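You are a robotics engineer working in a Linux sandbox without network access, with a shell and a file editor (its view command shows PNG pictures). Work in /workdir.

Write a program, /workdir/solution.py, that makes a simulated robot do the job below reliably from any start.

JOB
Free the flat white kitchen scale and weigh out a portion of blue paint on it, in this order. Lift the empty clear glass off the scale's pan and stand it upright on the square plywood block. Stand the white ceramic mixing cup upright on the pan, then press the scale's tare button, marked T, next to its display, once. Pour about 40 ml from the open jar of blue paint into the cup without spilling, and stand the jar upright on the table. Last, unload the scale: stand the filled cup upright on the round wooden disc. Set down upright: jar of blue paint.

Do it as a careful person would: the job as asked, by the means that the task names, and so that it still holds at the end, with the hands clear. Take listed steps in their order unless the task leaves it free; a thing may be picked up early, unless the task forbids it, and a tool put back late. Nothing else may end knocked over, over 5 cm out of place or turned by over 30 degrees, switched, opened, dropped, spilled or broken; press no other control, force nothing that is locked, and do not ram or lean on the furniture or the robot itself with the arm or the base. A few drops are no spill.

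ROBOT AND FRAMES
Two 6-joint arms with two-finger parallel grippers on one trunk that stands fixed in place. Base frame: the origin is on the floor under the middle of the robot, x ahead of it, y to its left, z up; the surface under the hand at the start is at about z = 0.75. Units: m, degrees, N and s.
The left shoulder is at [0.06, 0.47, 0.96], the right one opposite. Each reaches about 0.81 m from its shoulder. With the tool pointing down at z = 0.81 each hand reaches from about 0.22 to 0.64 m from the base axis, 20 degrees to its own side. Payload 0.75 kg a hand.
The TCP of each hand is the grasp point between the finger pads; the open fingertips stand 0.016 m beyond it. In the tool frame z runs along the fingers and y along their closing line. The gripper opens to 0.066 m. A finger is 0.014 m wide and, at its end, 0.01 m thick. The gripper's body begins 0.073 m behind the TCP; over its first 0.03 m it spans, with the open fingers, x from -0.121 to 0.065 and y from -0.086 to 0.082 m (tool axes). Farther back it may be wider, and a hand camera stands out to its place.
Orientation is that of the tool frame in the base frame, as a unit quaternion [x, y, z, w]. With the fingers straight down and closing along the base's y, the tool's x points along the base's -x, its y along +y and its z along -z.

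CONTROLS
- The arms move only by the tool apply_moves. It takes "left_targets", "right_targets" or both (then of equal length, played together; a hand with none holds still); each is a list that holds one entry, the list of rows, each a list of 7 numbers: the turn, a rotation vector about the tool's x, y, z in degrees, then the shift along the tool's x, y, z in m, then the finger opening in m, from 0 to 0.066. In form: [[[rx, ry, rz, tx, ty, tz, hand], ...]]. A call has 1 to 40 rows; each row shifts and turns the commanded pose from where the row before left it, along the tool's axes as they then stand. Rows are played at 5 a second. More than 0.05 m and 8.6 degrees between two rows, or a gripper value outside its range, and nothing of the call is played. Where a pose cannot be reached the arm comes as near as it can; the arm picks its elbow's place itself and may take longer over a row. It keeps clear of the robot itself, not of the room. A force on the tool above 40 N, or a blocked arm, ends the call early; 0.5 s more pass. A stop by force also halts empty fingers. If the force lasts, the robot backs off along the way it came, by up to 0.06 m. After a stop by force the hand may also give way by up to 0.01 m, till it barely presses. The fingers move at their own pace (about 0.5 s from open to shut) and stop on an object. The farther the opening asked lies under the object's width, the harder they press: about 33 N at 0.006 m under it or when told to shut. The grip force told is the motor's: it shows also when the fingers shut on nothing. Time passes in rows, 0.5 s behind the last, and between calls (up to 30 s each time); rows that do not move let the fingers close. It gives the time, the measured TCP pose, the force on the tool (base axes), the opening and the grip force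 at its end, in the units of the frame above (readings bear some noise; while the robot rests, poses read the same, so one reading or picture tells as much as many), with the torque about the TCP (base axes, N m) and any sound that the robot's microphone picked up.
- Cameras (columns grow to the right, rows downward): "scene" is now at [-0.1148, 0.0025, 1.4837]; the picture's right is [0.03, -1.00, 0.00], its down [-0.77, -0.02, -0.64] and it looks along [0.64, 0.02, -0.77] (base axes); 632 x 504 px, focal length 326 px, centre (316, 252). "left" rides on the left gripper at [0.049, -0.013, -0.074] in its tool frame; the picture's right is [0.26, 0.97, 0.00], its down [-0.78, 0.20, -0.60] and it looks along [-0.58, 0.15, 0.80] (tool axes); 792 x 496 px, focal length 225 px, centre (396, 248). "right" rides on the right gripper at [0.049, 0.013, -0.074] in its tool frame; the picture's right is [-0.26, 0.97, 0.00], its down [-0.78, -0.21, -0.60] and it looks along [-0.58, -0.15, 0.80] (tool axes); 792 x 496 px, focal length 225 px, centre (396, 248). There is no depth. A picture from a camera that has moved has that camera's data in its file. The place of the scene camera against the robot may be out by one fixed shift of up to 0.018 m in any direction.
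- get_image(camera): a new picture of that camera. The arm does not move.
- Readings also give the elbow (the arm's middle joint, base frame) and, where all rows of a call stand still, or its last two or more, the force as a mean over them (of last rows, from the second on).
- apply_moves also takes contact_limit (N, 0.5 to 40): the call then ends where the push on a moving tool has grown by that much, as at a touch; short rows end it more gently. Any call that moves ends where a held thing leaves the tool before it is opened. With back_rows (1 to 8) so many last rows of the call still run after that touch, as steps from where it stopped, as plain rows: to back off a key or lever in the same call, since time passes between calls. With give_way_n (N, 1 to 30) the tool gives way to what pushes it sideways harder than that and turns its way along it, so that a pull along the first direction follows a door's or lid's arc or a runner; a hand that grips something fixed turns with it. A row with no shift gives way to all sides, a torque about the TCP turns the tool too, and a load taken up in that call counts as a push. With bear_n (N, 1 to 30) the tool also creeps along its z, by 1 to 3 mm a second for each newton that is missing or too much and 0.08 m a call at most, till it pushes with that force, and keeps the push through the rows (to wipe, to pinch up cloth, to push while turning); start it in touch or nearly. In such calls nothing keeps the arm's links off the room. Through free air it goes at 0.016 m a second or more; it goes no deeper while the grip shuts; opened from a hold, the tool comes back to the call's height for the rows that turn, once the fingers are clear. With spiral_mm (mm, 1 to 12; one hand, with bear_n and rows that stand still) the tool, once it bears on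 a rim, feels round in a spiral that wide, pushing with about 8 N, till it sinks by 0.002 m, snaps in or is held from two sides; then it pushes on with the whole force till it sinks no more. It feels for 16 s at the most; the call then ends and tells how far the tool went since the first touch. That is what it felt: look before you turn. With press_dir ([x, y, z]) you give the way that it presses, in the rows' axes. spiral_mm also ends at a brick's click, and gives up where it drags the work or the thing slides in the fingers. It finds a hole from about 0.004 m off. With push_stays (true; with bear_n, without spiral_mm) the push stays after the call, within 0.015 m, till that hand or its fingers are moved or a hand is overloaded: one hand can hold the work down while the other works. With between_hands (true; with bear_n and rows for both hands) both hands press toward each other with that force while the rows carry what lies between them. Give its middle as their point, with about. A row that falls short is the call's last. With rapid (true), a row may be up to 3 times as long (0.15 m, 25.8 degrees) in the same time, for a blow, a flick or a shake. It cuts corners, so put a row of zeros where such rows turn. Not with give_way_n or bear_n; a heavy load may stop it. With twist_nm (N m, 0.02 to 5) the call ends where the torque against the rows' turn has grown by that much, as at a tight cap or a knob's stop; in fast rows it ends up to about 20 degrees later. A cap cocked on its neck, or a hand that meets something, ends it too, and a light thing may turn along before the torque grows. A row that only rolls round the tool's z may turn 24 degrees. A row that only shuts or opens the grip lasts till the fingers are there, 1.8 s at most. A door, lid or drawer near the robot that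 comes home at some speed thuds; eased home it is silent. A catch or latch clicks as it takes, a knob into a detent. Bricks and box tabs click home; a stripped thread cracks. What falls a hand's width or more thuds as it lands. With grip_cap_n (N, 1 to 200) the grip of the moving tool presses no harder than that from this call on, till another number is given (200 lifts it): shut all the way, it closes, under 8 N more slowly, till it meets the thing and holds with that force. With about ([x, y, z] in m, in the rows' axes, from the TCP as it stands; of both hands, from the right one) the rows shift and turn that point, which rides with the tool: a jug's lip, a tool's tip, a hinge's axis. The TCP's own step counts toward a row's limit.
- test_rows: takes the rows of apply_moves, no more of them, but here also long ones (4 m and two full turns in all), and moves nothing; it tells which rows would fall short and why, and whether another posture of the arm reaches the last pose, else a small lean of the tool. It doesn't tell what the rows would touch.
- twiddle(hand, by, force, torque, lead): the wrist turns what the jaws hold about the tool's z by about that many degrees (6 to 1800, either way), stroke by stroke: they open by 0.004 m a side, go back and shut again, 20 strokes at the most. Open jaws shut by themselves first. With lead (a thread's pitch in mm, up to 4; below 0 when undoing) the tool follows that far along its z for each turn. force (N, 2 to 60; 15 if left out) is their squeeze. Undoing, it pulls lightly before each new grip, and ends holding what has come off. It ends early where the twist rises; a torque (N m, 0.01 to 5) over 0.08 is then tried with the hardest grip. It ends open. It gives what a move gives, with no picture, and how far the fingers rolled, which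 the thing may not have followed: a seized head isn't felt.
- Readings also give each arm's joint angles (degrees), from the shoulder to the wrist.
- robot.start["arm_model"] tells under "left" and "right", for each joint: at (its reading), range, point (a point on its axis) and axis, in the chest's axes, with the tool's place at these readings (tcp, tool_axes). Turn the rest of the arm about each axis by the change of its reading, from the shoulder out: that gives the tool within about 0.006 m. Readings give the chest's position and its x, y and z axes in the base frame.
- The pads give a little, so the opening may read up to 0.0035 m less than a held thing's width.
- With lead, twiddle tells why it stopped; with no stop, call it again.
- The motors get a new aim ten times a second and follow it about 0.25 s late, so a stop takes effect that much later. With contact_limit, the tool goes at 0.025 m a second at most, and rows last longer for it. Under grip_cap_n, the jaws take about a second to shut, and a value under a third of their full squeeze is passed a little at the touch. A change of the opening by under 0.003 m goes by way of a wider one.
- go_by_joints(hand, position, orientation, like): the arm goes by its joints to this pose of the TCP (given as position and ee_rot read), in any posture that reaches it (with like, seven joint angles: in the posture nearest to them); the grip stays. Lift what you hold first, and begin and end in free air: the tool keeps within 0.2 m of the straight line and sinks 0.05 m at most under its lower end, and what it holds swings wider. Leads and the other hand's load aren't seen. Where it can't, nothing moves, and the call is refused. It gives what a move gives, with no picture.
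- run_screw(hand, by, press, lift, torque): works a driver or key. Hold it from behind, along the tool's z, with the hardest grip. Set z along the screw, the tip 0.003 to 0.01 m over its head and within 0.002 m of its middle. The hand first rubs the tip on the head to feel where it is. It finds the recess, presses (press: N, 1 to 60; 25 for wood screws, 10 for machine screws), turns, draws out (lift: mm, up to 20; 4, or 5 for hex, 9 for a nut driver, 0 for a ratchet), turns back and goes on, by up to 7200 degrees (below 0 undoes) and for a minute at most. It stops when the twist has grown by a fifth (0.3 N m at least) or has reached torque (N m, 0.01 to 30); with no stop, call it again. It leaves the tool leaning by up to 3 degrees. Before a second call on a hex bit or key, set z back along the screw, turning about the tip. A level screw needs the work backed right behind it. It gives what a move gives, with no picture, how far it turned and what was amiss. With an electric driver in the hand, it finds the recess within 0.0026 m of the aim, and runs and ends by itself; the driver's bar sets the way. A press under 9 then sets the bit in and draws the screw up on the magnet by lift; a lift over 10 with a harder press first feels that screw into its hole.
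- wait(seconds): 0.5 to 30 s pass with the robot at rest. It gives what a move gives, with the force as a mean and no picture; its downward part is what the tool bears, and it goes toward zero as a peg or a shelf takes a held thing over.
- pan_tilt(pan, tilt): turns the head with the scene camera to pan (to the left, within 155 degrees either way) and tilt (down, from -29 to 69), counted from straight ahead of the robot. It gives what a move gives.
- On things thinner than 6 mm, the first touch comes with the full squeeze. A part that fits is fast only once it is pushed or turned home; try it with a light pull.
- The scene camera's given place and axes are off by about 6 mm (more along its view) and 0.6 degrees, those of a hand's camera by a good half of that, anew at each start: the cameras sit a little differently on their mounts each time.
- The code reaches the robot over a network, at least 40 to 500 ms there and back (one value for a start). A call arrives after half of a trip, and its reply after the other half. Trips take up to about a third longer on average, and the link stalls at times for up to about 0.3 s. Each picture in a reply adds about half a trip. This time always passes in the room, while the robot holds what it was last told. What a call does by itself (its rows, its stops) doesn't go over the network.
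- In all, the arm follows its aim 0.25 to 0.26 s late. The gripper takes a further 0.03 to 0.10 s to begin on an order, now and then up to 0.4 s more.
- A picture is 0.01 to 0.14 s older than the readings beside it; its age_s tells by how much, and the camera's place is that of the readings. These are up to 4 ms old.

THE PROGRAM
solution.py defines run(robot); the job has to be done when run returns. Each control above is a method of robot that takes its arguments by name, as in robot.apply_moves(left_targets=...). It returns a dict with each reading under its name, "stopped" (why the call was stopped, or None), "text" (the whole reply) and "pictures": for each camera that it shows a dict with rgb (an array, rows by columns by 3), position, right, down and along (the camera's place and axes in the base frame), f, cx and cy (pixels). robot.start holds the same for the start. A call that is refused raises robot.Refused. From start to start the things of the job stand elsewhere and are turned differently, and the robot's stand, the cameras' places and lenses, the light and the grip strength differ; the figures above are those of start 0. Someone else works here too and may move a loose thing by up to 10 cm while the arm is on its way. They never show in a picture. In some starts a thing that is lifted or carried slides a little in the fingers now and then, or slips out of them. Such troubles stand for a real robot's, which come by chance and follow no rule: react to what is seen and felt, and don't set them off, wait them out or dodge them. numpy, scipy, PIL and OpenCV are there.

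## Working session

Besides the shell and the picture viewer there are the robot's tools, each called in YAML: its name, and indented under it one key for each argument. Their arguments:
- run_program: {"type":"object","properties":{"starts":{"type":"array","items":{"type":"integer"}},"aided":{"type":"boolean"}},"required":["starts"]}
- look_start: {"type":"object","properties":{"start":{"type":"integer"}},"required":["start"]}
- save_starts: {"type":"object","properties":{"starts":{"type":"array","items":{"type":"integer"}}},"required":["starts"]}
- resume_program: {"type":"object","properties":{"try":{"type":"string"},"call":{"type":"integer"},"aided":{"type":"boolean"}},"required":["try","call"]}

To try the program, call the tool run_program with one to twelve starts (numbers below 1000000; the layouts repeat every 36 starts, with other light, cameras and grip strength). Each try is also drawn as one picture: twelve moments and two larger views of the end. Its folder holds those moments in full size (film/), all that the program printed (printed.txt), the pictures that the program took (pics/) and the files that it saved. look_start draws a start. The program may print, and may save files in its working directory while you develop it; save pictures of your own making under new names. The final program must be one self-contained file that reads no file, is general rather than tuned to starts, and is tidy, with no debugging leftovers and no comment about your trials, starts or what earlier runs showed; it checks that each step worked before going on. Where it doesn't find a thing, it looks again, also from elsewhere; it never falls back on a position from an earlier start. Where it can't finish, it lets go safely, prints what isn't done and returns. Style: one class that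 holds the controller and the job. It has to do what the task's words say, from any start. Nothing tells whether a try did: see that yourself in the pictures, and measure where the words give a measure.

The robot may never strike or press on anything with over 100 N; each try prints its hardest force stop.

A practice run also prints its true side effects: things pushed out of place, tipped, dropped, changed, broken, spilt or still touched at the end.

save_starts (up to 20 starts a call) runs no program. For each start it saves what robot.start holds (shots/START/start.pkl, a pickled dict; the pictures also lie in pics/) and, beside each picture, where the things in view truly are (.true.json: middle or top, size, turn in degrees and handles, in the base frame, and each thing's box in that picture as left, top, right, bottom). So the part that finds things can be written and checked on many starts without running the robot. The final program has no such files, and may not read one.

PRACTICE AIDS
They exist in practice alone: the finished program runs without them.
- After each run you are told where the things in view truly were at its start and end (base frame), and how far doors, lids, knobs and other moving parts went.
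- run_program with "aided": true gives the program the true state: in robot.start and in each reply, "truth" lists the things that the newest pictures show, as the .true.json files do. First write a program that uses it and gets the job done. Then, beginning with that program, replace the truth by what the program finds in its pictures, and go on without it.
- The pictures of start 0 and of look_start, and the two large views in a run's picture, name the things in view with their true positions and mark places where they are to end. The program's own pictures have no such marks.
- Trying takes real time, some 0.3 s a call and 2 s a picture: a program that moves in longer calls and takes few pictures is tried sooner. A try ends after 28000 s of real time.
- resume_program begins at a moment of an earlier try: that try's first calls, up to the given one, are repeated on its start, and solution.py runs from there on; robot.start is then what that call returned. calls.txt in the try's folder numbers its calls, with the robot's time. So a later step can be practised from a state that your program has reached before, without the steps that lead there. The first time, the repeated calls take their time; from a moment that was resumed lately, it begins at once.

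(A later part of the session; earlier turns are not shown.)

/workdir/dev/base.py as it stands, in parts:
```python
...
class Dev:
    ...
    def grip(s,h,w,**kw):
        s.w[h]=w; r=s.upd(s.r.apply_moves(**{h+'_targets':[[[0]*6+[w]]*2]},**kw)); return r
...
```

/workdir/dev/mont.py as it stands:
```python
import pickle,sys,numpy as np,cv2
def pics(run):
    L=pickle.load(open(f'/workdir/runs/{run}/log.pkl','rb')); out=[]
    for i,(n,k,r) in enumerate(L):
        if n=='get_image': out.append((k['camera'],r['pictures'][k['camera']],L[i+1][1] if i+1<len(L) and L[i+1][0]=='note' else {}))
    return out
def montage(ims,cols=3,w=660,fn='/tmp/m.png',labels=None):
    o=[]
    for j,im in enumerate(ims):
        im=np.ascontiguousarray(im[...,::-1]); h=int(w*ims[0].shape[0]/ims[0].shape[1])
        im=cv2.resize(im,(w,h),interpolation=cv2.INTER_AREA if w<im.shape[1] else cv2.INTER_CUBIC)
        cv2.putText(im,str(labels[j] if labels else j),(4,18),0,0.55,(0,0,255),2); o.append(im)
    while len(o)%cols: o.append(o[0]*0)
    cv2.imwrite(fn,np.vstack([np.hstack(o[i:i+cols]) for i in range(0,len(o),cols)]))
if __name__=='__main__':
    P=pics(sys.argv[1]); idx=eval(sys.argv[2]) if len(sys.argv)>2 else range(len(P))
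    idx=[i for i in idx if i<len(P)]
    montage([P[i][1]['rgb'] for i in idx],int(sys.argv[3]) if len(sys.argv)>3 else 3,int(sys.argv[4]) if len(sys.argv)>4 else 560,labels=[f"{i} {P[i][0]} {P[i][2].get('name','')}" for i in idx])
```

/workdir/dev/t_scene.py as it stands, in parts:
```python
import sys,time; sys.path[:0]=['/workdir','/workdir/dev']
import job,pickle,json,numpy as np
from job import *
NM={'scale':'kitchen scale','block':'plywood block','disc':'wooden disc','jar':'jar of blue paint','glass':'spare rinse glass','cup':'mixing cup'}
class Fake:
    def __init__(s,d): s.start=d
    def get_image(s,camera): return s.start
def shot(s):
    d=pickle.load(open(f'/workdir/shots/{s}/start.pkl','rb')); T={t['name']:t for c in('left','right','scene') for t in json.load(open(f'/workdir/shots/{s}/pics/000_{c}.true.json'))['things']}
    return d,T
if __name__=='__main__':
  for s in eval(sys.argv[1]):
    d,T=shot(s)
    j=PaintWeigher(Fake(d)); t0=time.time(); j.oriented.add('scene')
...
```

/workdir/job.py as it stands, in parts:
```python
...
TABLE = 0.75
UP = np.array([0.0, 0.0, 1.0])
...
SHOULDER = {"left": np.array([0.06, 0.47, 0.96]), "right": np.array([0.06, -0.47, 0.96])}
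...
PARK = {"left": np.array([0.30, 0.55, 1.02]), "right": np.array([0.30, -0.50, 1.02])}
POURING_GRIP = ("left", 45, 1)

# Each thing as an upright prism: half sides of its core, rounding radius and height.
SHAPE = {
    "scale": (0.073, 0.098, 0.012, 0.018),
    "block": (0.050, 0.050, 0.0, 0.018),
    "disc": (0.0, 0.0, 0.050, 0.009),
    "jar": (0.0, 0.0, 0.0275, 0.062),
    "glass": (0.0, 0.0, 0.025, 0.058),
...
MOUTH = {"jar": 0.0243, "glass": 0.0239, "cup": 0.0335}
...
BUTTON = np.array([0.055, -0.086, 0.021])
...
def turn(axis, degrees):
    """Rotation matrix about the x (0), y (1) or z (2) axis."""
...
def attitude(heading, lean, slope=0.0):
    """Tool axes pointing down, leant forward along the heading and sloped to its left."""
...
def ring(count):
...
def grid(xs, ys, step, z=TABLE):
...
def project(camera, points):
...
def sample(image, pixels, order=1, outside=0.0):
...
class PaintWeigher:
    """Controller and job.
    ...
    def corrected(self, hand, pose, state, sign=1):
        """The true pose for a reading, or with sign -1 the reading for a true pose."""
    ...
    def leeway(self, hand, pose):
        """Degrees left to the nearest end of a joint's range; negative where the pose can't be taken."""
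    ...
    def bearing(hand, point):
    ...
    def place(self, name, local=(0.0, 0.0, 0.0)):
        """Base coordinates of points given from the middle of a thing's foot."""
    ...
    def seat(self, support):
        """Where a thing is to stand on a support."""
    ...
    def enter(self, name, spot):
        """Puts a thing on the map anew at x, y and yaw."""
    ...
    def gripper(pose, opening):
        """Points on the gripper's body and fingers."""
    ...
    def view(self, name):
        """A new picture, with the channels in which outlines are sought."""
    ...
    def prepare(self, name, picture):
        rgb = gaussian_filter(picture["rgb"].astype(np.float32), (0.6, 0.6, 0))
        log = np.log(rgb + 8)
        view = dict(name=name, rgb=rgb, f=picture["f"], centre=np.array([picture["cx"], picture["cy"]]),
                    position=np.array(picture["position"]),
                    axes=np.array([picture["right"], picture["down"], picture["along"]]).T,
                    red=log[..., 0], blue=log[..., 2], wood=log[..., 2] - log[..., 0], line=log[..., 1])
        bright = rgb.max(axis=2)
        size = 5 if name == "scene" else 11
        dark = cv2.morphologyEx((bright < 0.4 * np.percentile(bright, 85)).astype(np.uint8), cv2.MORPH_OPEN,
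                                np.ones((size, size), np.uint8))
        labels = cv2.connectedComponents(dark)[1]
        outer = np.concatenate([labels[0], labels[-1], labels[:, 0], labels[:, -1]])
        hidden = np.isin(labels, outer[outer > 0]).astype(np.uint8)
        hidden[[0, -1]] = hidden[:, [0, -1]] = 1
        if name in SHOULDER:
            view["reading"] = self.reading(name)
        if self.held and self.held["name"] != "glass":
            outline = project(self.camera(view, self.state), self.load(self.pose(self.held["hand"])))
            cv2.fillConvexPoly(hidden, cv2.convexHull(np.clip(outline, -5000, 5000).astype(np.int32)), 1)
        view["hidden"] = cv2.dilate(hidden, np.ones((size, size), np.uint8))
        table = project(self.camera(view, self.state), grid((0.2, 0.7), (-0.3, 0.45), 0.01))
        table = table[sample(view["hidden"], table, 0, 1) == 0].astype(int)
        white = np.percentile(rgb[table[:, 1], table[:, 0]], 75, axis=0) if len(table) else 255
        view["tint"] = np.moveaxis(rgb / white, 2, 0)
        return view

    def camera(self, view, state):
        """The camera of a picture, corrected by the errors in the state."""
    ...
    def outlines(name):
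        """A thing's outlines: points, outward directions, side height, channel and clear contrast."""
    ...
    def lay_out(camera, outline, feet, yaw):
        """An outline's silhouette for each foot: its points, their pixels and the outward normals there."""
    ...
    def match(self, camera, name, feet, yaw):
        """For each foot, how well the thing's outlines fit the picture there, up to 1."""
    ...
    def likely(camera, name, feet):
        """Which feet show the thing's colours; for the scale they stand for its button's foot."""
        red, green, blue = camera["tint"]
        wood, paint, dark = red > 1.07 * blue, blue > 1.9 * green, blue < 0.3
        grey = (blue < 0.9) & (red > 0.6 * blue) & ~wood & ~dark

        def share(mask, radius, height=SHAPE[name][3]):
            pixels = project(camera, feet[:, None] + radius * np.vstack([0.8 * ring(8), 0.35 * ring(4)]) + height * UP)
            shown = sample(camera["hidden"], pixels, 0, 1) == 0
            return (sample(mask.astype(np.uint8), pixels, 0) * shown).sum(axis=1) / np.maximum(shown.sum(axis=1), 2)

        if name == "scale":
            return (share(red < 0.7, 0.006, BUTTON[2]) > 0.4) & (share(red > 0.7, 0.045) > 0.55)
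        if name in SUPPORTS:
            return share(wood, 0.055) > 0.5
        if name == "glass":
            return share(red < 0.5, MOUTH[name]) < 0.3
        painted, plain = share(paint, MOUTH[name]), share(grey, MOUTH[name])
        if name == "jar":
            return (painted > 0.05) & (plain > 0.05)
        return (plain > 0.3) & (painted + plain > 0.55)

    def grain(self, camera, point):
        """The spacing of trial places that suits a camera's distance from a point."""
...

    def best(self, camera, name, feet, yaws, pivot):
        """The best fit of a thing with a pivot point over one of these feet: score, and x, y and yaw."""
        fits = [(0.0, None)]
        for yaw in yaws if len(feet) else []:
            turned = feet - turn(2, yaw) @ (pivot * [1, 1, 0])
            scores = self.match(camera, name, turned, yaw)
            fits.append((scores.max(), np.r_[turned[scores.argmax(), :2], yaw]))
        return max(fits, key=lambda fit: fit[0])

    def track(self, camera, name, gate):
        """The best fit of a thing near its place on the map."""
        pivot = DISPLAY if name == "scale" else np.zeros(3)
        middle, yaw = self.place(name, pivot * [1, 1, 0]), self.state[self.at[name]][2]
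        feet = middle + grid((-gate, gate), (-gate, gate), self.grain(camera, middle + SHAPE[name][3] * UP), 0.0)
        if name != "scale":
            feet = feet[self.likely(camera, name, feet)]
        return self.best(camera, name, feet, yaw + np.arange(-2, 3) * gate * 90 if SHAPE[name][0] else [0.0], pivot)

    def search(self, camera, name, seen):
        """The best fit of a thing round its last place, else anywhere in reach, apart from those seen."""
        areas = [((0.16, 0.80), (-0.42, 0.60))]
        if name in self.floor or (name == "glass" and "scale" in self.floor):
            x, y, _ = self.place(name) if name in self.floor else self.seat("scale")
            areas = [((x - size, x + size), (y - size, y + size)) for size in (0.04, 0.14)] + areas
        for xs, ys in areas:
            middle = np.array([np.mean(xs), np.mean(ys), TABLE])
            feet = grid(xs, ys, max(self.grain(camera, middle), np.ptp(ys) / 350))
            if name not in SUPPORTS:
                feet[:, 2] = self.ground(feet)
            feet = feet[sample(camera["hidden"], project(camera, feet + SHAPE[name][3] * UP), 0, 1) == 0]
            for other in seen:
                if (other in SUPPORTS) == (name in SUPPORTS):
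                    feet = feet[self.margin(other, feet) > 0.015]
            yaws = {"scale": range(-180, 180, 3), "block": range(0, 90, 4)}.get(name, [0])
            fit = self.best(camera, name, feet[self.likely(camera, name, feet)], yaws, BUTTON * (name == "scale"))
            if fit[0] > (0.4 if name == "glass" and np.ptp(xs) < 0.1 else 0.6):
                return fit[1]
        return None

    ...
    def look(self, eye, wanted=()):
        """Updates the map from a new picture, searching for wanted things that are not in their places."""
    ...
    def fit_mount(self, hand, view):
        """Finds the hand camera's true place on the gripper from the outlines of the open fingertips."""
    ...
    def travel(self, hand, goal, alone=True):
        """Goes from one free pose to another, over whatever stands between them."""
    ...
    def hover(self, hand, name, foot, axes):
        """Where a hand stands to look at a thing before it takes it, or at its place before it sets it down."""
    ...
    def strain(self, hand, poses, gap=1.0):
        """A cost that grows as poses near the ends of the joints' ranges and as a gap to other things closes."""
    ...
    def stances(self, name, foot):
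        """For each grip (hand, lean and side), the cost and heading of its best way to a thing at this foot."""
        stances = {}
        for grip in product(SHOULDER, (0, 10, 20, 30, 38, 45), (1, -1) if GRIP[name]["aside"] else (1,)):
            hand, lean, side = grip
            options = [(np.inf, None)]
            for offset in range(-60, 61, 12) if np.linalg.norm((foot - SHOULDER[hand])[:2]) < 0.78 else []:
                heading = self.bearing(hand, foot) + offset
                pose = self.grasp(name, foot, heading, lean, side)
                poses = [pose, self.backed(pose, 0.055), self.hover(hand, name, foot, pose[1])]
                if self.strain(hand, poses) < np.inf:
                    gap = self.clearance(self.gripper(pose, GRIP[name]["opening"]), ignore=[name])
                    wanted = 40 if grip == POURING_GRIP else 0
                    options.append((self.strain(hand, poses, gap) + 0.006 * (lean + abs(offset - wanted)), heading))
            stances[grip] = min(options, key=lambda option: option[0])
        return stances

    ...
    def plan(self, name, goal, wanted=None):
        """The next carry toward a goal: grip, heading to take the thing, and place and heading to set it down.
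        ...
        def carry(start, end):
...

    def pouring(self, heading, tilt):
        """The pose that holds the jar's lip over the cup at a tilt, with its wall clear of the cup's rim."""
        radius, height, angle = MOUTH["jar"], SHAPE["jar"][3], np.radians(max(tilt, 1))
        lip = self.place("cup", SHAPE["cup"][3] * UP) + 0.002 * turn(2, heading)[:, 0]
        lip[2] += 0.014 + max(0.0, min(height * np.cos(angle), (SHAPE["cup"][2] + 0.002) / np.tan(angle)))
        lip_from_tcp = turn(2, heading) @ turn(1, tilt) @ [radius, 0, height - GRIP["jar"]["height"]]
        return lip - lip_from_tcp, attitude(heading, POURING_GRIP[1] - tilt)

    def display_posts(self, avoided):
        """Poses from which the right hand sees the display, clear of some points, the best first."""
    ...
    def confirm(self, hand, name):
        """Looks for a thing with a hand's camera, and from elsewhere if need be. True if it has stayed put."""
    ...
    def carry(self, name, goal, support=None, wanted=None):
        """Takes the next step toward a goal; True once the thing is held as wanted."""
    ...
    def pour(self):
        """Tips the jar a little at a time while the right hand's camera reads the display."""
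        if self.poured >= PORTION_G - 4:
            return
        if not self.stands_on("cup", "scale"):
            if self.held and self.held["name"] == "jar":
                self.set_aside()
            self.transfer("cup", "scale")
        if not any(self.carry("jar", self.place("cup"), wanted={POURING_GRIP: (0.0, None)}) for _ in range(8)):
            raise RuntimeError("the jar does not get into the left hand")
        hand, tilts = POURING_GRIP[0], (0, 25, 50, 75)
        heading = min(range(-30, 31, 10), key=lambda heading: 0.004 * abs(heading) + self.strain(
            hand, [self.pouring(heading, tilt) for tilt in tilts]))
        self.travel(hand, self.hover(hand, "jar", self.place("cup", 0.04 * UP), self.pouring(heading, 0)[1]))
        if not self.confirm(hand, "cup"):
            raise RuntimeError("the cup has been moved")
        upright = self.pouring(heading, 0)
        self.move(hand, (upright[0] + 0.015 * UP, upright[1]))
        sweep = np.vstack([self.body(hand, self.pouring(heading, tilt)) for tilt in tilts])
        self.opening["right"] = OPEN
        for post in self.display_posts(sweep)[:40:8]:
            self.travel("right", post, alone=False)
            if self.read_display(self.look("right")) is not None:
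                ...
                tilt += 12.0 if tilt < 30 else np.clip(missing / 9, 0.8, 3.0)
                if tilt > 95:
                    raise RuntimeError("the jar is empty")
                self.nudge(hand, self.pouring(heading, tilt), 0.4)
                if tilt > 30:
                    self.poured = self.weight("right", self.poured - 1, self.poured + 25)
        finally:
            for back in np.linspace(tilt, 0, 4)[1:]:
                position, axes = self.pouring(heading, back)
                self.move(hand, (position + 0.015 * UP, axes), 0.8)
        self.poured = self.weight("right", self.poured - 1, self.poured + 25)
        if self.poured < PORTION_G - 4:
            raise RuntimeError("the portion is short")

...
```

```bash
cd /workdir; cat > dev/ov.py <<'E'
from t_scene import *
from mont import montage
COL=dict(zip(SHAPE,[(255,0,0),(0,160,0),(255,0,255),(255,128,0),(0,200,200),(200,0,0)]))
def overlay(j,v,k=2,box=None):
    im=cv2.resize(v['rgb'].clip(0,255).astype(np.uint8),None,fx=k,fy=k,interpolation=cv2.INTER_CUBIC); c=j.camera(v,j.state)
    for n in j.floor:
        for o in j.outlines(n):
            for p in j.lay_out(c,o,j.place(n),j.state[j.at[n]][2])[1]:
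                if abs(p).max()<2000: cv2.circle(im,(int(p[0]*k),int(p[1]*k)),1,COL[n],-1)
    return im if box is None else im[box[0]*k:box[1]*k,box[2]*k:box[3]*k]
if __name__=='__main__':
    S=eval(sys.argv[1]); ims=[]
    for s in S:
        d,T=shot(s); j=PaintWeigher(Fake(d)); j.oriented.add('scene'); v=j.look('scene',SHAPE); ims.append(overlay(j,v,2,(130,370,110,560)))
        c=j.camera(v,j.state); print(s,{n:round(float(j.match(c,n,j.place(n)[None],j.state[j.at[n]][2])[0]),2) for n in j.floor},np.round(j.place('cup'),2))
    montage(ims,2,800,labels=S)
E
python3 dev/ov.py "[1,14,15,38]"
```

```text
1 {'scale': 0.99, 'block': 1.0, 'disc': 0.97, 'jar': 0.91, 'glass': 0.84, 'cup': 0.87} [ 0.58 -0.16  0.75]
14 {'scale': 1.0, 'block': 1.0, 'disc': 1.0, 'jar': 1.0, 'glass': 0.91, 'cup': 0.66} [ 0.6  -0.29  0.75]
15 {'scale': 0.95, 'block': 1.0, 'disc': 1.0, 'jar': 1.0, 'glass': 0.61, 'cup': 1.0} [0.28 0.24 0.75]
38 {'scale': 0.99, 'block': 0.98, 'disc': 0.7, 'jar': 0.81, 'glass': 0.83, 'cup': 0.98} [0.44 0.36 0.75]
```

View /tmp/m.png

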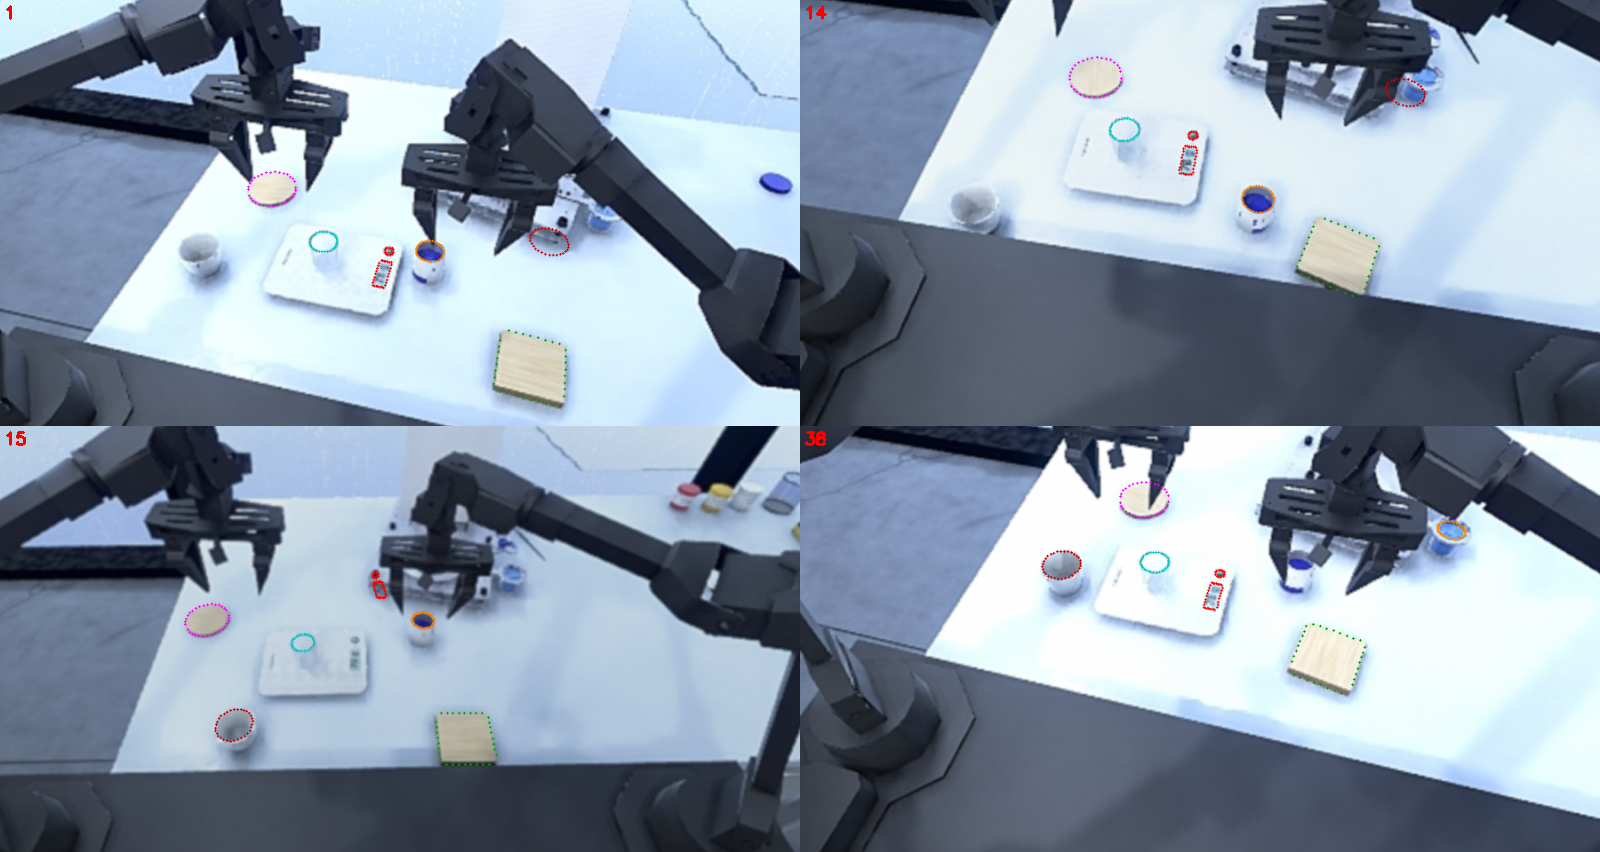

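```bash
cd /workdir; cat > dev/t_col.py <<'E'
from t_scene import *
from scipy.ndimage import uniform_filter
np.set_printoptions(precision=2,suppress=True,linewidth=200)
R={}
for s in eval(sys.argv[1]):
    d,T=shot(s)
    j=PaintWeigher(Fake(d)); j.oriented.add('scene'); j.look('scene',['block','disc','jar']); v=j.view('scene'); c=j.camera(v,j.state)
    g=c['line']; rough=cv2.morphologyEx(g,cv2.MORPH_GRADIENT,np.ones((3,3)))
    for n in ('cup','jar','scale'):
        t=np.array(T[NM[n]]['centre'])*[1,1,0]+[0,0,TABLE]; piv=BUTTON*(n=='scale')
        for kind,feet in (('true',t+piv*[1,1,0]+grid((-.04,.04),(-.04,.04),.002,0)),('rig',grid((t[0]*0+.56,.8),(-.42,.05),.003))):
            if kind=='rig': feet=feet[j.likely(c,n,feet)]
            sc,spot=j.best(c,n,feet,([0] if kind=='true' or n!='scale' else range(-180,180,4)),piv)
            if spot is None or sc<0.6: continue
            foot=np.r_[spot[:2],TABLE]; f=[]
            for o in j.outlines(n):
                P=(o[0]+o[1]*(0.012 if n=='scale' else 0.02))@turn(2,spot[2]).T+foot; P=np.vstack([P,(o[0]+o[1]*(0.012 if n=='scale' else 0.03))@turn(2,spot[2]).T+foot]); px=project(c,P)
                f.append(np.mean(sample(rough,px)<0.15))
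            lk=j.likely(c,n,(foot+turn(2,spot[2])@(piv*[1,1,0]))[None])[0]
            R.setdefault((n,kind),[]).append((s,round(sc,2),round(np.mean(f),2),int(lk)))
            if kind=='true' and not lk and n=='cup':
                px=project(c,foot+SHAPE[n][3]*UP+MOUTH[n]*np.vstack([0.8*ring(8),0.35*ring(4)])); print(s,sample(c['tint'][2],px,0),sample(c['tint'][0]/c['tint'][2],px,0))
for k,x in R.items():
    x=np.array(x); print(k,len(x),'score',np.percentile(x[:,1],[0,10,50,90,100]),'calm',np.percentile(x[:,2],[0,10,50,90,100]),'unlikely',x[x[:,3]==0,0])
E
cd dev; OMP_NUM_THREADS=1 python3 t_col.py "range(40)"
```

```text
('cup', 'true') 40 score [0.86 0.92 1.   1.   1.  ] calm [0.7  0.75 0.83 0.92 0.97] unlikely []
('cup', 'rig') 40 score [0.76 0.86 0.93 1.   1.  ] calm [0.2  0.31 0.57 0.67 0.72] unlikely []
('jar', 'true') 40 score [0.74 1.   1.   1.   1.  ] calm [0.53 0.7  0.83 0.91 0.95] unlikely []
('scale', 'true') 40 score [0.96 0.98 1.   1.   1.  ] calm [0.67 0.75 0.8  0.88 0.88] unlikely []
('scale', 'rig') 40 score [0.8  0.84 0.91 0.97 0.99] calm [0.04 0.16 0.28 0.43 0.56] unlikely []
('jar', 'rig') 17 score [0.65 0.67 0.93 1.   1.  ] calm [0.23 0.3  0.42 0.59 0.75] unlikely []
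```

```bash
cd /workdir; cat > /tmp/edit2.py <<'E'
exec(open('/tmp/edlib.py').read())
cut("    def best(","    def track(",'''    def calm(self, camera, name, feet, yaw):
        """For each foot, how free of edges the picture is round the thing, and within it if it is the cup."""
        spread = (0.009, 0.014) if name == "scale" else (-0.022, -0.011, 0.02, 0.03) if name == "cup" else (0.02, 0.03)
        points = np.vstack([outline[0] + d * outline[1] for outline in self.outlines(name) for d in spread])
        return 1 - sample(camera["rough"], project(camera, points @ turn(2, yaw).T + feet[:, None]), 0).mean(axis=1)

    def best(self, camera, name, feet, yaws, pivot, wary=False):
        """The best fit of a thing with a pivot point over one of these feet: score, and x, y and yaw."""
        fits = [(0.0, None)]
        for yaw in yaws if len(feet) else []:
            turned = feet - turn(2, yaw) @ (pivot * [1, 1, 0])
            scores = self.match(camera, name, turned, yaw)
            if wary:
                scores *= np.minimum(self.calm(camera, name, turned, yaw) / 0.85, 1.05) ** 2
            fits.append((scores.max(), np.r_[turned[scores.argmax(), :2], yaw]))
        return max(fits, key=lambda fit: fit[0])

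''')
sub('''        if name != "scale":
            feet = feet[self.likely(camera, name, feet)]
''','''        if name in ("block", "disc"):
            feet = feet[self.likely(camera, name, feet)]
''')
sub('''yaws, BUTTON * (name == "scale"))
            if fit[0] > (0.4 if name == "glass" and np.ptp(xs) < 0.1 else 0.6):''','''yaws, BUTTON * (name == "scale"), True)
            if fit[0] > (0.4 if name == "glass" and np.ptp(xs) < 0.1 else 0.55):''')
sub('''        table = project(self.camera(view''','''        slope = cv2.morphologyEx(view["line"], cv2.MORPH_GRADIENT, np.ones((3, 3)))
        view["rough"] = np.uint8(slope > 0.15) & (1 - view["hidden"])
        table = project(self.camera(view''')
sub("max(self.grain(camera, middle), np.ptp(ys) / 350)","max(0.7 * self.grain(camera, middle), np.ptp(ys) / 450)")
sub("(painted > 0.05) & (plain > 0.05)","(painted > 0.15) & (plain > 0.05)")
sub("blue > 1.9 * green","blue > 2.1 * green")
save()
E
cat > /tmp/edlib.py <<'E'
s=open('/workdir/job.py').read()
def sub(a,b):
    global s
    assert s.count(a)==1,(s.count(a),a); s=s.replace(a,b)
def cut(a,b,new):
    global s
    assert s.count(a)==1,(s.count(a),a)
    i=s.index(a); j=s.index(b,i); s=s[:i]+new+s[j:]
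def save(): compile(s,'job','exec'); open('/workdir/job.py','w').write(s)
E
cp /tmp/edlib.py dev/edlib.py; python3 /tmp/edit2.py
cat > dev/t_col.py <<'E'
from t_scene import *
np.set_printoptions(precision=2,suppress=True,linewidth=200)
R={}
for s in eval(sys.argv[1]):
    d,T=shot(s)
    j=PaintWeigher(Fake(d)); j.oriented.add('scene'); j.look('scene',SHAPE); v=j.view('scene'); c=j.camera(v,j.state)
    bad=[n for n in SHAPE if n not in j.floor or np.linalg.norm(j.place(n)[:2]-T[NM[n]]['centre'][:2])>0.04]
    if bad: print(s,bad,[n in j.floor for n in bad])
    for n in SHAPE:
        t=np.array(T[NM[n]]['centre'])*[1,1,0]+[0,0,TABLE+0.018*(n=='glass')]; piv=BUTTON*(n=='scale')
        for kind,feet in (('true',t+piv*[1,1,0]+grid((-.04,.04),(-.04,.04),.0023,0)),('rig',grid((.56,.8),(-.42,.05),.0023))):
            if kind=='rig' and n in('block','disc'): continue
            feet=feet[j.likely(c,n,feet)]
            sc,spot=j.best(c,n,feet,([T[NM[n]]['yaw']*(n=='block')] if kind=='true' or n!='scale' else range(-180,180,4)),piv,True)
            R.setdefault((n,kind),[]).append(sc)
for k,x in R.items(): print(k,np.percentile(x,[0,5,20,50,80,95,100]))
E
cd dev; export OMP_NUM_THREADS=1; (python3 t_col.py "range(0,20)" > /tmp/a.txt 2>&1 & python3 t_col.py "range(20,40)" > /tmp/b.txt 2>&1; wait); cat /tmp/a.txt /tmp/b.txt
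```

```text
('scale', 'true') [0.8  0.87 0.92 0.97 1.01 1.03 1.07]
('scale', 'rig') [0.5  0.5  0.56 0.62 0.7  0.74 0.76]
('block', 'true') [1.08 1.1  1.1  1.1  1.1  1.1  1.1 ]
('disc', 'true') [0.64 0.66 0.93 1.1  1.1  1.1  1.1 ]
('jar', 'true') [0.82 0.87 1.02 1.06 1.1  1.1  1.1 ]
('jar', 'rig') [0.   0.   0.   0.23 0.59 0.83 0.87]
('glass', 'true') [0.62 0.63 0.74 0.86 0.91 0.94 0.96]
('glass', 'rig') [0.2  0.28 0.36 0.39 0.46 0.49 0.5 ]
('cup', 'true') [0.68 0.74 0.84 0.95 1.07 1.1  1.1 ]
('cup', 'rig') [0.39 0.49 0.57 0.65 0.72 0.75 0.77]
38 ['jar'] [False]
('scale', 'true') [0.81 0.85 0.92 0.98 1.02 1.04 1.07]
('scale', 'rig') [0.51 0.51 0.59 0.64 0.72 0.79 0.8 ]
('block', 'true') [1.01 1.08 1.1  1.1  1.1  1.1  1.1 ]
('disc', 'true') [0.75 0.79 1.03 1.1  1.1  1.1  1.1 ]
('jar', 'true') [0.53 0.68 0.95 1.1  1.1  1.1  1.1 ]
('jar', 'rig') [0.   0.   0.   0.   0.45 0.58 0.77]
('glass', 'true') [0.61 0.64 0.76 0.87 0.92 1.02 1.06]
('glass', 'rig') [0.24 0.28 0.33 0.39 0.45 0.57 0.71]
('cup', 'true') [0.77 0.9  0.92 1.02 1.07 1.1  1.1 ]
('cup', 'rig') [0.46 0.52 0.56 0.61 0.69 0.75 0.95]
```

```bash
cd /workdir; cat > /tmp/e.py <<'E'
exec(open('/workdir/dev/edlib.py').read())
sub('''                scores *= np.minimum(self.calm(camera, name, turned, yaw) / 0.85, 1.05) ** 2
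''','''                scores *= np.minimum(self.calm(camera, name, turned, yaw) / 0.85, 1.05) ** 2
                scores *= np.interp(feet[:, 0], (0.5, 0.7), (1.0, 0.75))
''')
save()
E
python3 /tmp/e.py; ls runs/009_start21 runs/009_start21/pics | head -20; df -h /workdir | tail -1; du -sh runs
cat > dev/wrap.py <<'E'
import sys,time,pickle,copy,traceback; sys.path[:0]=['/workdir','/workdir/dev']
import numpy as np, job
from job import *
np.set_printoptions(precision=1,suppress=True,linewidth=220)
NM={'kitchen scale':'scale','plywood block':'block','wooden disc':'disc','jar of blue paint':'jar','spare rinse glass':'glass','mixing cup':'cup'}
KEEP=('state','covariance','floor','held','mount','lens','oriented','command','opening','parked','pressed','poured','reply')
class Rob:
    def __init__(s,r,j): s.r=r; s.j=j; s.start=r.start; s.Refused=r.Refused; s.n=0
    def __getattr__(s,name):
        f=getattr(s.r,name)
        def g(**k):
            r=f(**k); s.n+=1; s.j.called(name,k,r); return r
        return g
class Dbg(PaintWeigher):
    def __init__(s,robot):
        s.f=open('mylog.txt','w'); s.T={}; s.looks=[]; s.calls=[]; s.depth=0; s.t0=time.time(); s.t=0
        super().__init__(Rob(robot,s)); s.truth(robot.start)
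    def say(s,*a): print(f'{s.robot.n:3d} {s.t:5.0f}',' '*s.depth,*a,file=s.f,flush=True)
    def truth(s,r):
        for t in r.get('truth',[]):
            n=NM.get(t['name'])
            if n:
                c=np.array(t['centre']); o=s.T.get(n)
                if o is not None and (np.abs(c-o[0]).max()>0.0015 or abs(t['tilt']-o[1])>1) and not(s.held and s.held['name']==n): s.say('   TRUE',n,'moved',(c-o[0])*1000,'tilt',t['tilt'])
                s.T[n]=(c,t['tilt'],t['yaw'])
            if 'button' in t['name'] and t['now']>0.0003: s.say('   TRUE button',t['now'])
    def called(s,name,k,r):
        s.t=r.get('time_s',s.t); s.truth(r)
        if name=='apply_moves':
            h='left' if 'left_targets' in k else 'right'; p=np.array(r[h+'_position']); R=Rotation.from_quat(r[h+'_ee_rot']).as_matrix(); c=s.command[h]; x=''
            if s.held and s.held['name'] in s.T and s.held['hand']==h:
                tp,tR=s.corrected(h,(p,R),s.state); n=s.held['name']; x=f"{n} off {(s.T[n][0]-tp-tR@(s.held['foot']+s.held['axes']@UP*SHAPE[n][3]/2))*1000} tilt {s.T[n][1]}"
            s.say('  mv',h[0],len(k[h+'_targets'][0]),p*1000,'lag',(p-c[0])*1000,'F',np.array(r[h+'_ft_force']),'w',round(r[h+'_width']*1000,1),x,r['stopped'] or '',r.get('sound','') or '')
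            s.calls.append((s.robot.n,h,c,{a:b for a,b in r.items() if a not in('pictures','truth')}))
    def look(s,eye,wanted=()):
        snap=copy.deepcopy({k:getattr(s,k) for k in KEEP if k!='reply'}); snap['reply']={k:v for k,v in s.reply.items() if k not in('pictures','arm_model')}
        old={n:s.place(n) for n in s.floor}; v=super().look(eye,wanted)
        s.looks.append(dict(n=s.robot.n,eye=eye,wanted=set(wanted),snap=snap,pic=s.pic,T=dict(s.T),post=(s.state.copy(),dict(s.floor)),seen=v['seen']))
        e=' '.join(f"{n}{(s.place(n)-old.get(n,s.place(n)))[:2]*1000}"+(f"e{(s.place(n)-s.T[n][0])[:2]*1000}" if n in s.T else '') for n in SHAPE if n in v['seen'])
        s.say('look',eye,e,'q',s.state[s.at[eye+' joints']] if eye!='scene' else ''); return v
    def prepare(s,name,picture):
        s.pic=dict(picture,rgb=cv2.imencode('.png',picture['rgb'])[1]); return super().prepare(name,picture)
    def read_display(s,v): g=super().read_display(v); s.say('DISPLAY',g); return g
    def save(s): pickle.dump((s.looks,s.calls),open('log.pkl','wb')); print(f'sim {s.t:.0f}s real {time.time()-s.t0:.0f}s calls {s.robot.n} pics {len(s.looks)}')
def wrap(n):
    f=getattr(PaintWeigher,n)
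    def g(s,*a,**k):
        s.say(n,*[x if not isinstance(x,np.ndarray) else x*1000 for x in a if isinstance(x,(str,int,float,np.ndarray)) or n=='pick']); s.depth+=1
        try: return f(s,*a,**k)
        except RuntimeError as e: s.say('RAISE',e); raise
        finally: s.depth-=1
    setattr(Dbg,n,g)
for n in 'pick put find feel_down release tare pour set_aside recover check park visit'.split(): wrap(n)
def run(robot):
    j=Dbg(robot)
    try: j.run()
    except Exception: traceback.print_exc(limit=-3); j.say(traceback.format_exc())
    finally: j.save()
E
cat > solution.py <<'E'
import sys; sys.path.insert(0,'/workdir/dev')
from wrap import run
E
cat > dev/t_plan.py <<'E'
from t_scene import *
np.set_printoptions(precision=2,suppress=True,linewidth=200)
for s in eval(sys.argv[1]):
    d,T=shot(s); j=PaintWeigher(Fake(d)); t0=time.time()
    for h in SHOULDER: j.fit_mount(h,j.view(h))
    j.overview=j.view('scene')
    for n in SHAPE: j.enter(n,[*T[NM[n]]['centre'][:2],T[NM[n]]['yaw']])
    out=[]
    def do(n,goal,wanted=None):
        o=n[0]+':'
        for i in range(3):
            try: grip,take,spot,drop=j.plan(n,goal,wanted)
            except RuntimeError: o+='FAIL'; break
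            o+=f" {grip[0][0]}{grip[1]}{'+-'[grip[2]<0] if n=='cup' else ''}({take-j.bearing(grip[0],j.place(n)):.0f},{j.stances(n,j.place(n))[grip][0]:.1f})"
            if spot is goal and wanted: break
            j.enter(n,[*spot[:2],0])
            if spot is goal: o+=f"[{j.stances(n,spot)[grip][0]:.1f}]"; break
        out.append(o)
    do('glass',j.seat('block')); do('cup',j.seat('scale')); do('jar',j.place('cup'),{POURING_GRIP:(0.,None)})
    tilts=(0,25,50,75); c,hd=min((0.004*abs(h)+j.strain('left',[j.pouring(h,t) for t in tilts]),h) for h in range(-30,31,10))
    sweep=np.vstack([j.gripper(j.pouring(hd,t),0.055) for t in tilts]); P=j.display_posts(sweep)
    out.append(f"pour {hd} {c:.1f} hov{j.leeway('left',j.hover('left','jar',j.place('cup',0.04*UP),j.pouring(hd,0)[1])):.0f} posts {len(P)}"); do('cup',j.seat('disc'))
    print(s,' | '.join(out),f'{time.time()-t0:.0f}s',flush=True)
E
cd dev; export OMP_NUM_THREADS=1; (python3 t_plan.py "range(0,18)" > /tmp/a.txt 2>&1 & python3 t_plan.py "range(18,36)" > /tmp/b.txt 2>&1; wait); cat /tmp/a.txt /tmp/b.txt
```

```text
runs/009_start21:
calls.txt
film
film.png
log.pkl
mylog.txt
pics
printed.txt
solution.py

runs/009_start21/pics:
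070_left.json
070_left.png
072_scene.json
072_scene.png
073_right.json
073_right.png
075_left.json
075_left.png
081_left.json
/dev/vda        252G  1.9G   80G   3% /
320M	runs
0 g: r45(0,1.2)[1.3] | c: l0+(0,0.2)[0.7] | j: l45(0,1.9) | pour 20 0.3 hov42 posts 56 | c: l20+(0,0.7)[0.9] 5s
1 g: l38(-48,1.2)[1.0] | c: l0+(0,0.2)[0.5] | j: l45(36,1.2) | pour 0 0.2 hov33 posts 57 | c: l10+(0,0.6)[0.7] 4s
2 g: l45(48,0.9)[1.0] | c: l0+(0,0.2)[0.5] | j: l45(12,1.3) | pour 0 0.2 hov32 posts 44 | c: l20+(0,0.7)[0.9] 3s
3 g: r45(0,1.2)[1.2] | c: l0+(0,0.2)[0.7] | j: l45(36,0.9) | pour 20 0.3 hov42 posts 57 | c: l20+(0,0.7)[0.7] 4s
4 g: l10(0,0.8) r0(0,0.5)[0.7] | c: l0+(0,0.2)[0.5] | j: l45(24,0.9) | pour 0 0.2 hov28 posts 63 | c: l0+(0,0.5)[0.6] 7s
5 g: l45(48,0.9)[1.4] | c: l0+(0,0.4)[0.5] | j: l45(0,1.4) | pour 0 0.2 hov39 posts 72 | c: l20-(0,0.7)[0.7] 3s
6 g: l10(0,0.8) r0(0,0.4)[0.7] | c: l0+(0,0.2)[0.6] | j: l45(24,1.1) | pour 0 0.2 hov38 posts 66 | c: l10+(0,0.6)[0.6] 8s
7 g: l38(-36,1.2)[1.1] | c: l0+(0,0.3)[0.5] | j: l45(-24,1.2) | pour 0 0.2 hov29 posts 64 | c: l10+(0,0.6)[0.6] 4s
8 g: r38(0,1.6)[1.4] | c: l0+(0,0.2)[0.7] | j: l45(36,1.0) | pour 20 0.3 hov41 posts 57 | c: l45+(48,0.8)[0.9] 4s
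9 g: l45(48,0.9)[1.9] | c: l0+(0,0.4)[0.5] | j: l45(-36,1.4) | pour 0 0.2 hov33 posts 51 | c: l10+(0,0.6)[0.7] 3s
10 g: r45(0,1.9)[1.2] | c: l0+(-24,0.8)[0.5] | j: l45(60,1.0) | pour 0 0.2 hov38 posts 58 | c: l0-(0,0.5)[0.6] 4s
11 g: l20(0,1.1)[1.2] | c: l0+(-24,0.8)[0.5] | j: l45(36,1.0) | pour 0 0.2 hov28 posts 61 | c: l0+(0,0.5)[0.5] 4s
12 g: r45(0,1.9)[1.3] | c: l0+(-24,0.9)[0.5] | j: l45(24,1.1) | pour 0 0.2 hov38 posts 74 | c: l0-(0,0.5)[0.5] 4s
13 g: r45(0,1.9)[1.4] | c: l0+(0,0.3)[0.5] | j: l45(24,1.1) | pour 0 0.2 hov38 posts 62 | c: l0-(0,0.5)[0.5] 4s
14 g: l38(-48,1.2)[1.7] | c: l0+(-24,0.8)[0.5] | j: l45(60,1.2) | pour 0 0.2 hov37 posts 72 | c: l10+(0,0.6)[0.6] 4s
15 g: r45(0,1.2)[1.3] | c: l0+(0,0.4)[0.7] | j: r10(0,0.4) l45(36,0.9) | pour 20 0.3 hov42 posts 58 | c: l10-(0,0.6)[0.6] 7s
16 g: r38(0,1.1)[1.2] | c: l0+(0,0.6)[0.6] | j: l45(36,1.0) | pour 0 0.2 hov45 posts 69 | c: l10-(0,0.6)[0.6] 4s
17 g: l20(0,0.9)[1.1] | c: l0+(0,0.3)[0.6] | j:FAIL | pour 0 0.2 hov46 posts 62 | c: l10+(0,0.6)[0.6] 4s
18 g: r45(0,1.9)[1.2] | c: l0-(24,0.7)[0.5] | j: l45(36,1.0) | pour 0 0.2 hov38 posts 70 | c: l10+(0,0.6)[0.8] 5s
19 g: l30(-36,1.1)[1.0] | c: l0+(0,0.2)[0.7] | j: l45(-12,3.5) | pour 20 0.3 hov42 posts 59 | c: l20-(0,0.7)[0.9] 4s
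20 g: l10(0,0.8) r0(0,0.5)[0.7] | c: l0+(0,0.3)[0.6] | j: l45(24,1.1) | pour 0 0.2 hov37 posts 62 | c: l0-(0,0.6)[0.5] 8s
21 g: l20(0,1.0)[1.2] | c: l0+(0,0.3)[0.5] | j: l45(24,1.3) | pour 0 0.2 hov38 posts 62 | c: l0-(0,0.5)[0.5] 4s
22 g: l45(48,0.9)[1.6] | c: l0+(0,0.6)[0.5] | j: l45(36,1.0) | pour 0 0.2 hov37 posts 70 | c: l10-(0,0.6)[0.7] 3s
23 g: l45(48,0.9)[2.2] | c: l0+(0,0.3)[0.5] | j: l45(24,1.1) | pour 0 0.2 hov33 posts 44 | c: l0+(0,0.5)[0.5] 4s
24 g: r45(0,1.9)[1.2] | c: l0+(0,0.2)[0.5] | j: l45(36,1.0) | pour 0 0.2 hov37 posts 62 | c: l10-(0,0.6)[0.7] 4s
25 g: r45(0,1.9)[1.7] | c: l0+(0,0.2)[0.5] | j: l45(-36,1.2) | pour 0 0.2 hov37 posts 58 | c: l10+(0,0.6)[0.6] 4s
26 g: l20(0,0.9)[0.9] | c: l0-(24,0.7)[0.5] | j: l45(-24,2.7) | pour 0 0.2 hov32 posts 40 | c: l10+(0,0.6)[0.7] 4s
27 g: l0(0,0.7) r0(-12,0.7)[0.7] | c: l0+(0,0.3)[0.6] | j: l45(36,1.1) | pour 0 0.2 hov37 posts 62 | c: l10+(0,0.6)[0.6] 8s
28 g: r30(0,1.0)[1.2] | c: l0+(0,0.6)[0.5] | j: l45(24,1.1) | pour 0 0.1 hov43 posts 77 | c: l0-(0,0.5)[0.5] 4s
29 g: l20(0,0.9)[1.0] | c: l0+(0,0.4)[0.5] | j: l45(-24,1.4) | pour 0 0.2 hov33 posts 43 | c: l20+(0,0.7)[0.9] 3s
30 g: l20(0,1.1) r0(0,0.5)[0.7] | c: l0+(0,0.4)[0.5] | j: l45(-36,1.4) | pour 0 0.2 hov28 posts 54 | c: l10-(0,0.6)[0.8] 8s
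31 g: l20(0,0.9)[1.3] | c: l0+(0,0.3)[0.5] | j: l45(0,1.4) | pour 0 0.2 hov32 posts 51 | c: l10-(0,0.6)[0.7] 4s
32 g: l20(0,0.9)[1.0] | c: l0+(0,0.2)[0.5] | j: l45(24,1.1) | pour 0 0.2 hov33 posts 45 | c: l38+(-24,0.9)[0.9] 4s
33 g: l38(-36,1.1)[1.2] | c: l0+(0,0.2)[0.7] | j: r10(0,0.4) l45(24,1.1) | pour 20 0.3 hov42 posts 60 | c: l10-(0,0.6)[0.7] 6s
34 g: r45(0,1.9)[1.2] | c: l0+(0,0.2)[0.5] | j: l45(24,1.2) | pour 0 0.2 hov37 posts 66 | c: l10-(0,0.6)[0.7] 4s
35 g: l45(48,0.9)[1.1] | c: l0+(0,0.6)[0.5] | j: l45(24,1.1) | pour 0 0.2 hov33 posts 52 | c: l20-(0,0.7)[1.0] 4s
```

```bash
cd /workdir; cat > /tmp/e.py <<'E'
exec(open('/workdir/dev/edlib.py').read())
sub('POURING_GRIP = ("left", 45, 1)\n','LEANS = (0, 10, 20, 30, 38, 45)\nTILTS = (0, 25, 50, 72)\n')
sub('product(SHOULDER, (0, 10, 20, 30, 38, 45), ','product(SHOULDER, LEANS, ')
sub('wanted = 40 if grip == POURING_GRIP else 0','wanted = 30 if (name, hand) == ("jar", "left") else 0')
sub('def pouring(self, heading, tilt):','def pouring(self, heading, lean, tilt):')
sub('''attitude(heading, POURING_GRIP[1] - tilt)
''','''attitude(heading, lean - tilt)

    def pouring_stances(self):
        """For each grip of the left hand, the cost and heading of its best way to pour into the cup."""
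        return {("left", lean, 1): min(
            (self.strain("left", [self.pouring(heading, lean, tilt) for tilt in TILTS])
             + 0.004 * abs(heading) + 0.012 * (45 - lean), heading) for heading in range(-20, 31, 10))
            for lean in LEANS[2:]}
''')
cut('''        if not any(self.carry("jar"''','''        if not self.confirm(hand, "cup")''','''        stances = self.pouring_stances()
        if not any(self.carry("jar", self.place("cup"), wanted=stances) for _ in range(8)):
            raise RuntimeError("the jar does not get into the left hand")
        (hand, lean, _), heading = self.held["grip"], stances[self.held["grip"]][1]
        self.travel(hand, self.hover(hand, "jar", self.place("cup", 0.04 * UP), attitude(heading, lean)))
''')
s=s.replace("self.pouring(heading, 0)","self.pouring(heading, lean, 0)").replace("self.pouring(heading, tilt)","self.pouring(heading, lean, tilt)").replace("self.pouring(heading, back)","self.pouring(heading, lean, back)").replace("for tilt in tilts","for tilt in TILTS")
save()
E
python3 /tmp/e.py; python3 - <<'E'
s=open('/workdir/dev/t_plan.py').read()
s=s.replace("do('jar',j.place('cup'),{POURING_GRIP:(0.,None)})","W=j.pouring_stances(); do('jar',j.place('cup'),W)")
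i=s.index("    tilts="); k=s.index("; do('cup',j.seat('disc'))")
s=s[:i]+"    out.append(' '.join(f'{g[1]}:{c:.1f}@{h}' for g,(c,h) in W.items()))"+s[k:]
open('/workdir/dev/t_plan.py','w').write(s)
E
cd dev; OMP_NUM_THREADS=1 python3 t_plan.py "[0,7,15,17,19,26,30]"
```

```text
0 g: r45(0,1.2)[1.3] | c: l0+(0,0.2)[0.7] | j: l45(0,1.8) | 20:0.9@30 30:0.6@30 38:0.4@30 45:0.3@10 | c: l20+(0,0.7)[0.9] 2s
7 g: l38(-36,1.2)[1.1] | c: l0+(0,0.3)[0.5] | j: l38(0,0.9) | 20:0.6@30 30:0.4@0 38:0.3@0 45:0.2@0 | c: l10+(0,0.6)[0.6] 2s
15 g: r45(0,1.2)[1.3] | c: l0+(0,0.4)[0.7] | j: r10(0,0.4) l45(36,0.9) | 20:0.9@30 30:0.6@30 38:0.4@30 45:0.3@10 | c: l10-(0,0.6)[0.6] 5s
17 g: l20(0,0.9)[1.1] | c: l0+(0,0.3)[0.6] | j:FAIL | 20:0.6@30 30:0.5@10 38:0.3@0 45:0.2@0 | c: l10+(0,0.6)[0.6] 2s
19 g: l30(-36,1.1)[1.0] | c: l0+(0,0.2)[0.7] | j: l45(-12,3.5) | 20:0.9@30 30:0.6@30 38:0.4@30 45:0.3@10 | c: l20-(0,0.7)[0.9] 2s
26 g: l20(0,0.9)[0.9] | c: l0-(24,0.7)[0.5] | j: l45(-24,2.6) | 20:0.6@30 30:0.5@20 38:0.3@0 45:0.2@0 | c: l10+(0,0.6)[0.7] 2s
30 g: l20(0,1.1) r0(0,0.5)[0.7] | c: l0+(0,0.4)[0.5] | j: l20(60,0.8) | 20:0.6@30 30:0.4@0 38:0.3@0 45:0.2@0 | c: l10-(0,0.6)[0.8] 5s
```

run_program:
  starts: [21]
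  aided: true

```text
start 21: the program did not end by itself; ended at 695 s after 228 calls; force stops 0; side effects: none; picture: runs/010_start21/film.png
truly, at the start (base frame, m): spare rinse glass middle [0.4, 0.168, 0.797], turned -90.0 degrees; plywood block middle [0.283, -0.125, 0.759], turned 73.0 degrees; mixing cup middle [0.35, 0.356, 0.776], turned 6.0 degrees; kitchen scale pan top [0.4, 0.168, 0.768], turned 0.0 degrees; kitchen scale tare button middle [0.455, 0.064, 0.769], slid to -0.0 (shut 0.0, open 0.002); jar of blue paint middle [0.385, -0.004, 0.781], turned -1.0 degrees; white table top [0.619, -0.412, 0.75], turned -90.0 degrees; wooden disc middle [0.495, 0.438, 0.754], turned 58.0 degrees; kitchen scale middle [0.4, 0.15, 0.759], turned 0.0 degrees; black turntable middle [0.686, -0.132, 0.813], turned to -0.0 degrees (shut 0.0, open 360.0); rinse glass middle [0.635, -0.324, 0.779], turned -105.0 degrees
truly, at the end (base frame, m): spare rinse glass middle [0.283, -0.129, 0.797], turned -94.0 degrees; plywood block middle [0.284, -0.126, 0.759], turned 73.0 degrees; mixing cup middle [0.352, 0.359, 0.776], turned 8.0 degrees; kitchen scale pan top [0.4, 0.168, 0.768], turned 0.0 degrees; jar of blue paint middle [0.385, -0.004, 0.781], turned -1.0 degrees; white table top [0.619, -0.412, 0.75], turned -90.0 degrees; wooden disc middle [0.495, 0.438, 0.754], turned 58.0 degrees
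truly, parts that move: kitchen scale tare button slides from 0 (shut) to 2 (open) mm: -0 at the start, -0 to -0 on the way, -0 at the end; black turntable turns from 0 (shut) to 360 (open) degrees: -0 at the start, -0 to -0 on the way, -0 at the end
Trouble (stand the cup on the pan): the cup does not get onto the scale
Trouble (stand the cup on the pan): the cup does not get onto the scale
Trouble (stand the cup on the pan): the cup does not get onto the scale
Trouble (stand the cup on the pan): the cup does not get onto the scale
Not done: stand the cup on the pan; tare the scale; pour the paint; stand the jar on the table; stand the cup on the disc; check the result
```

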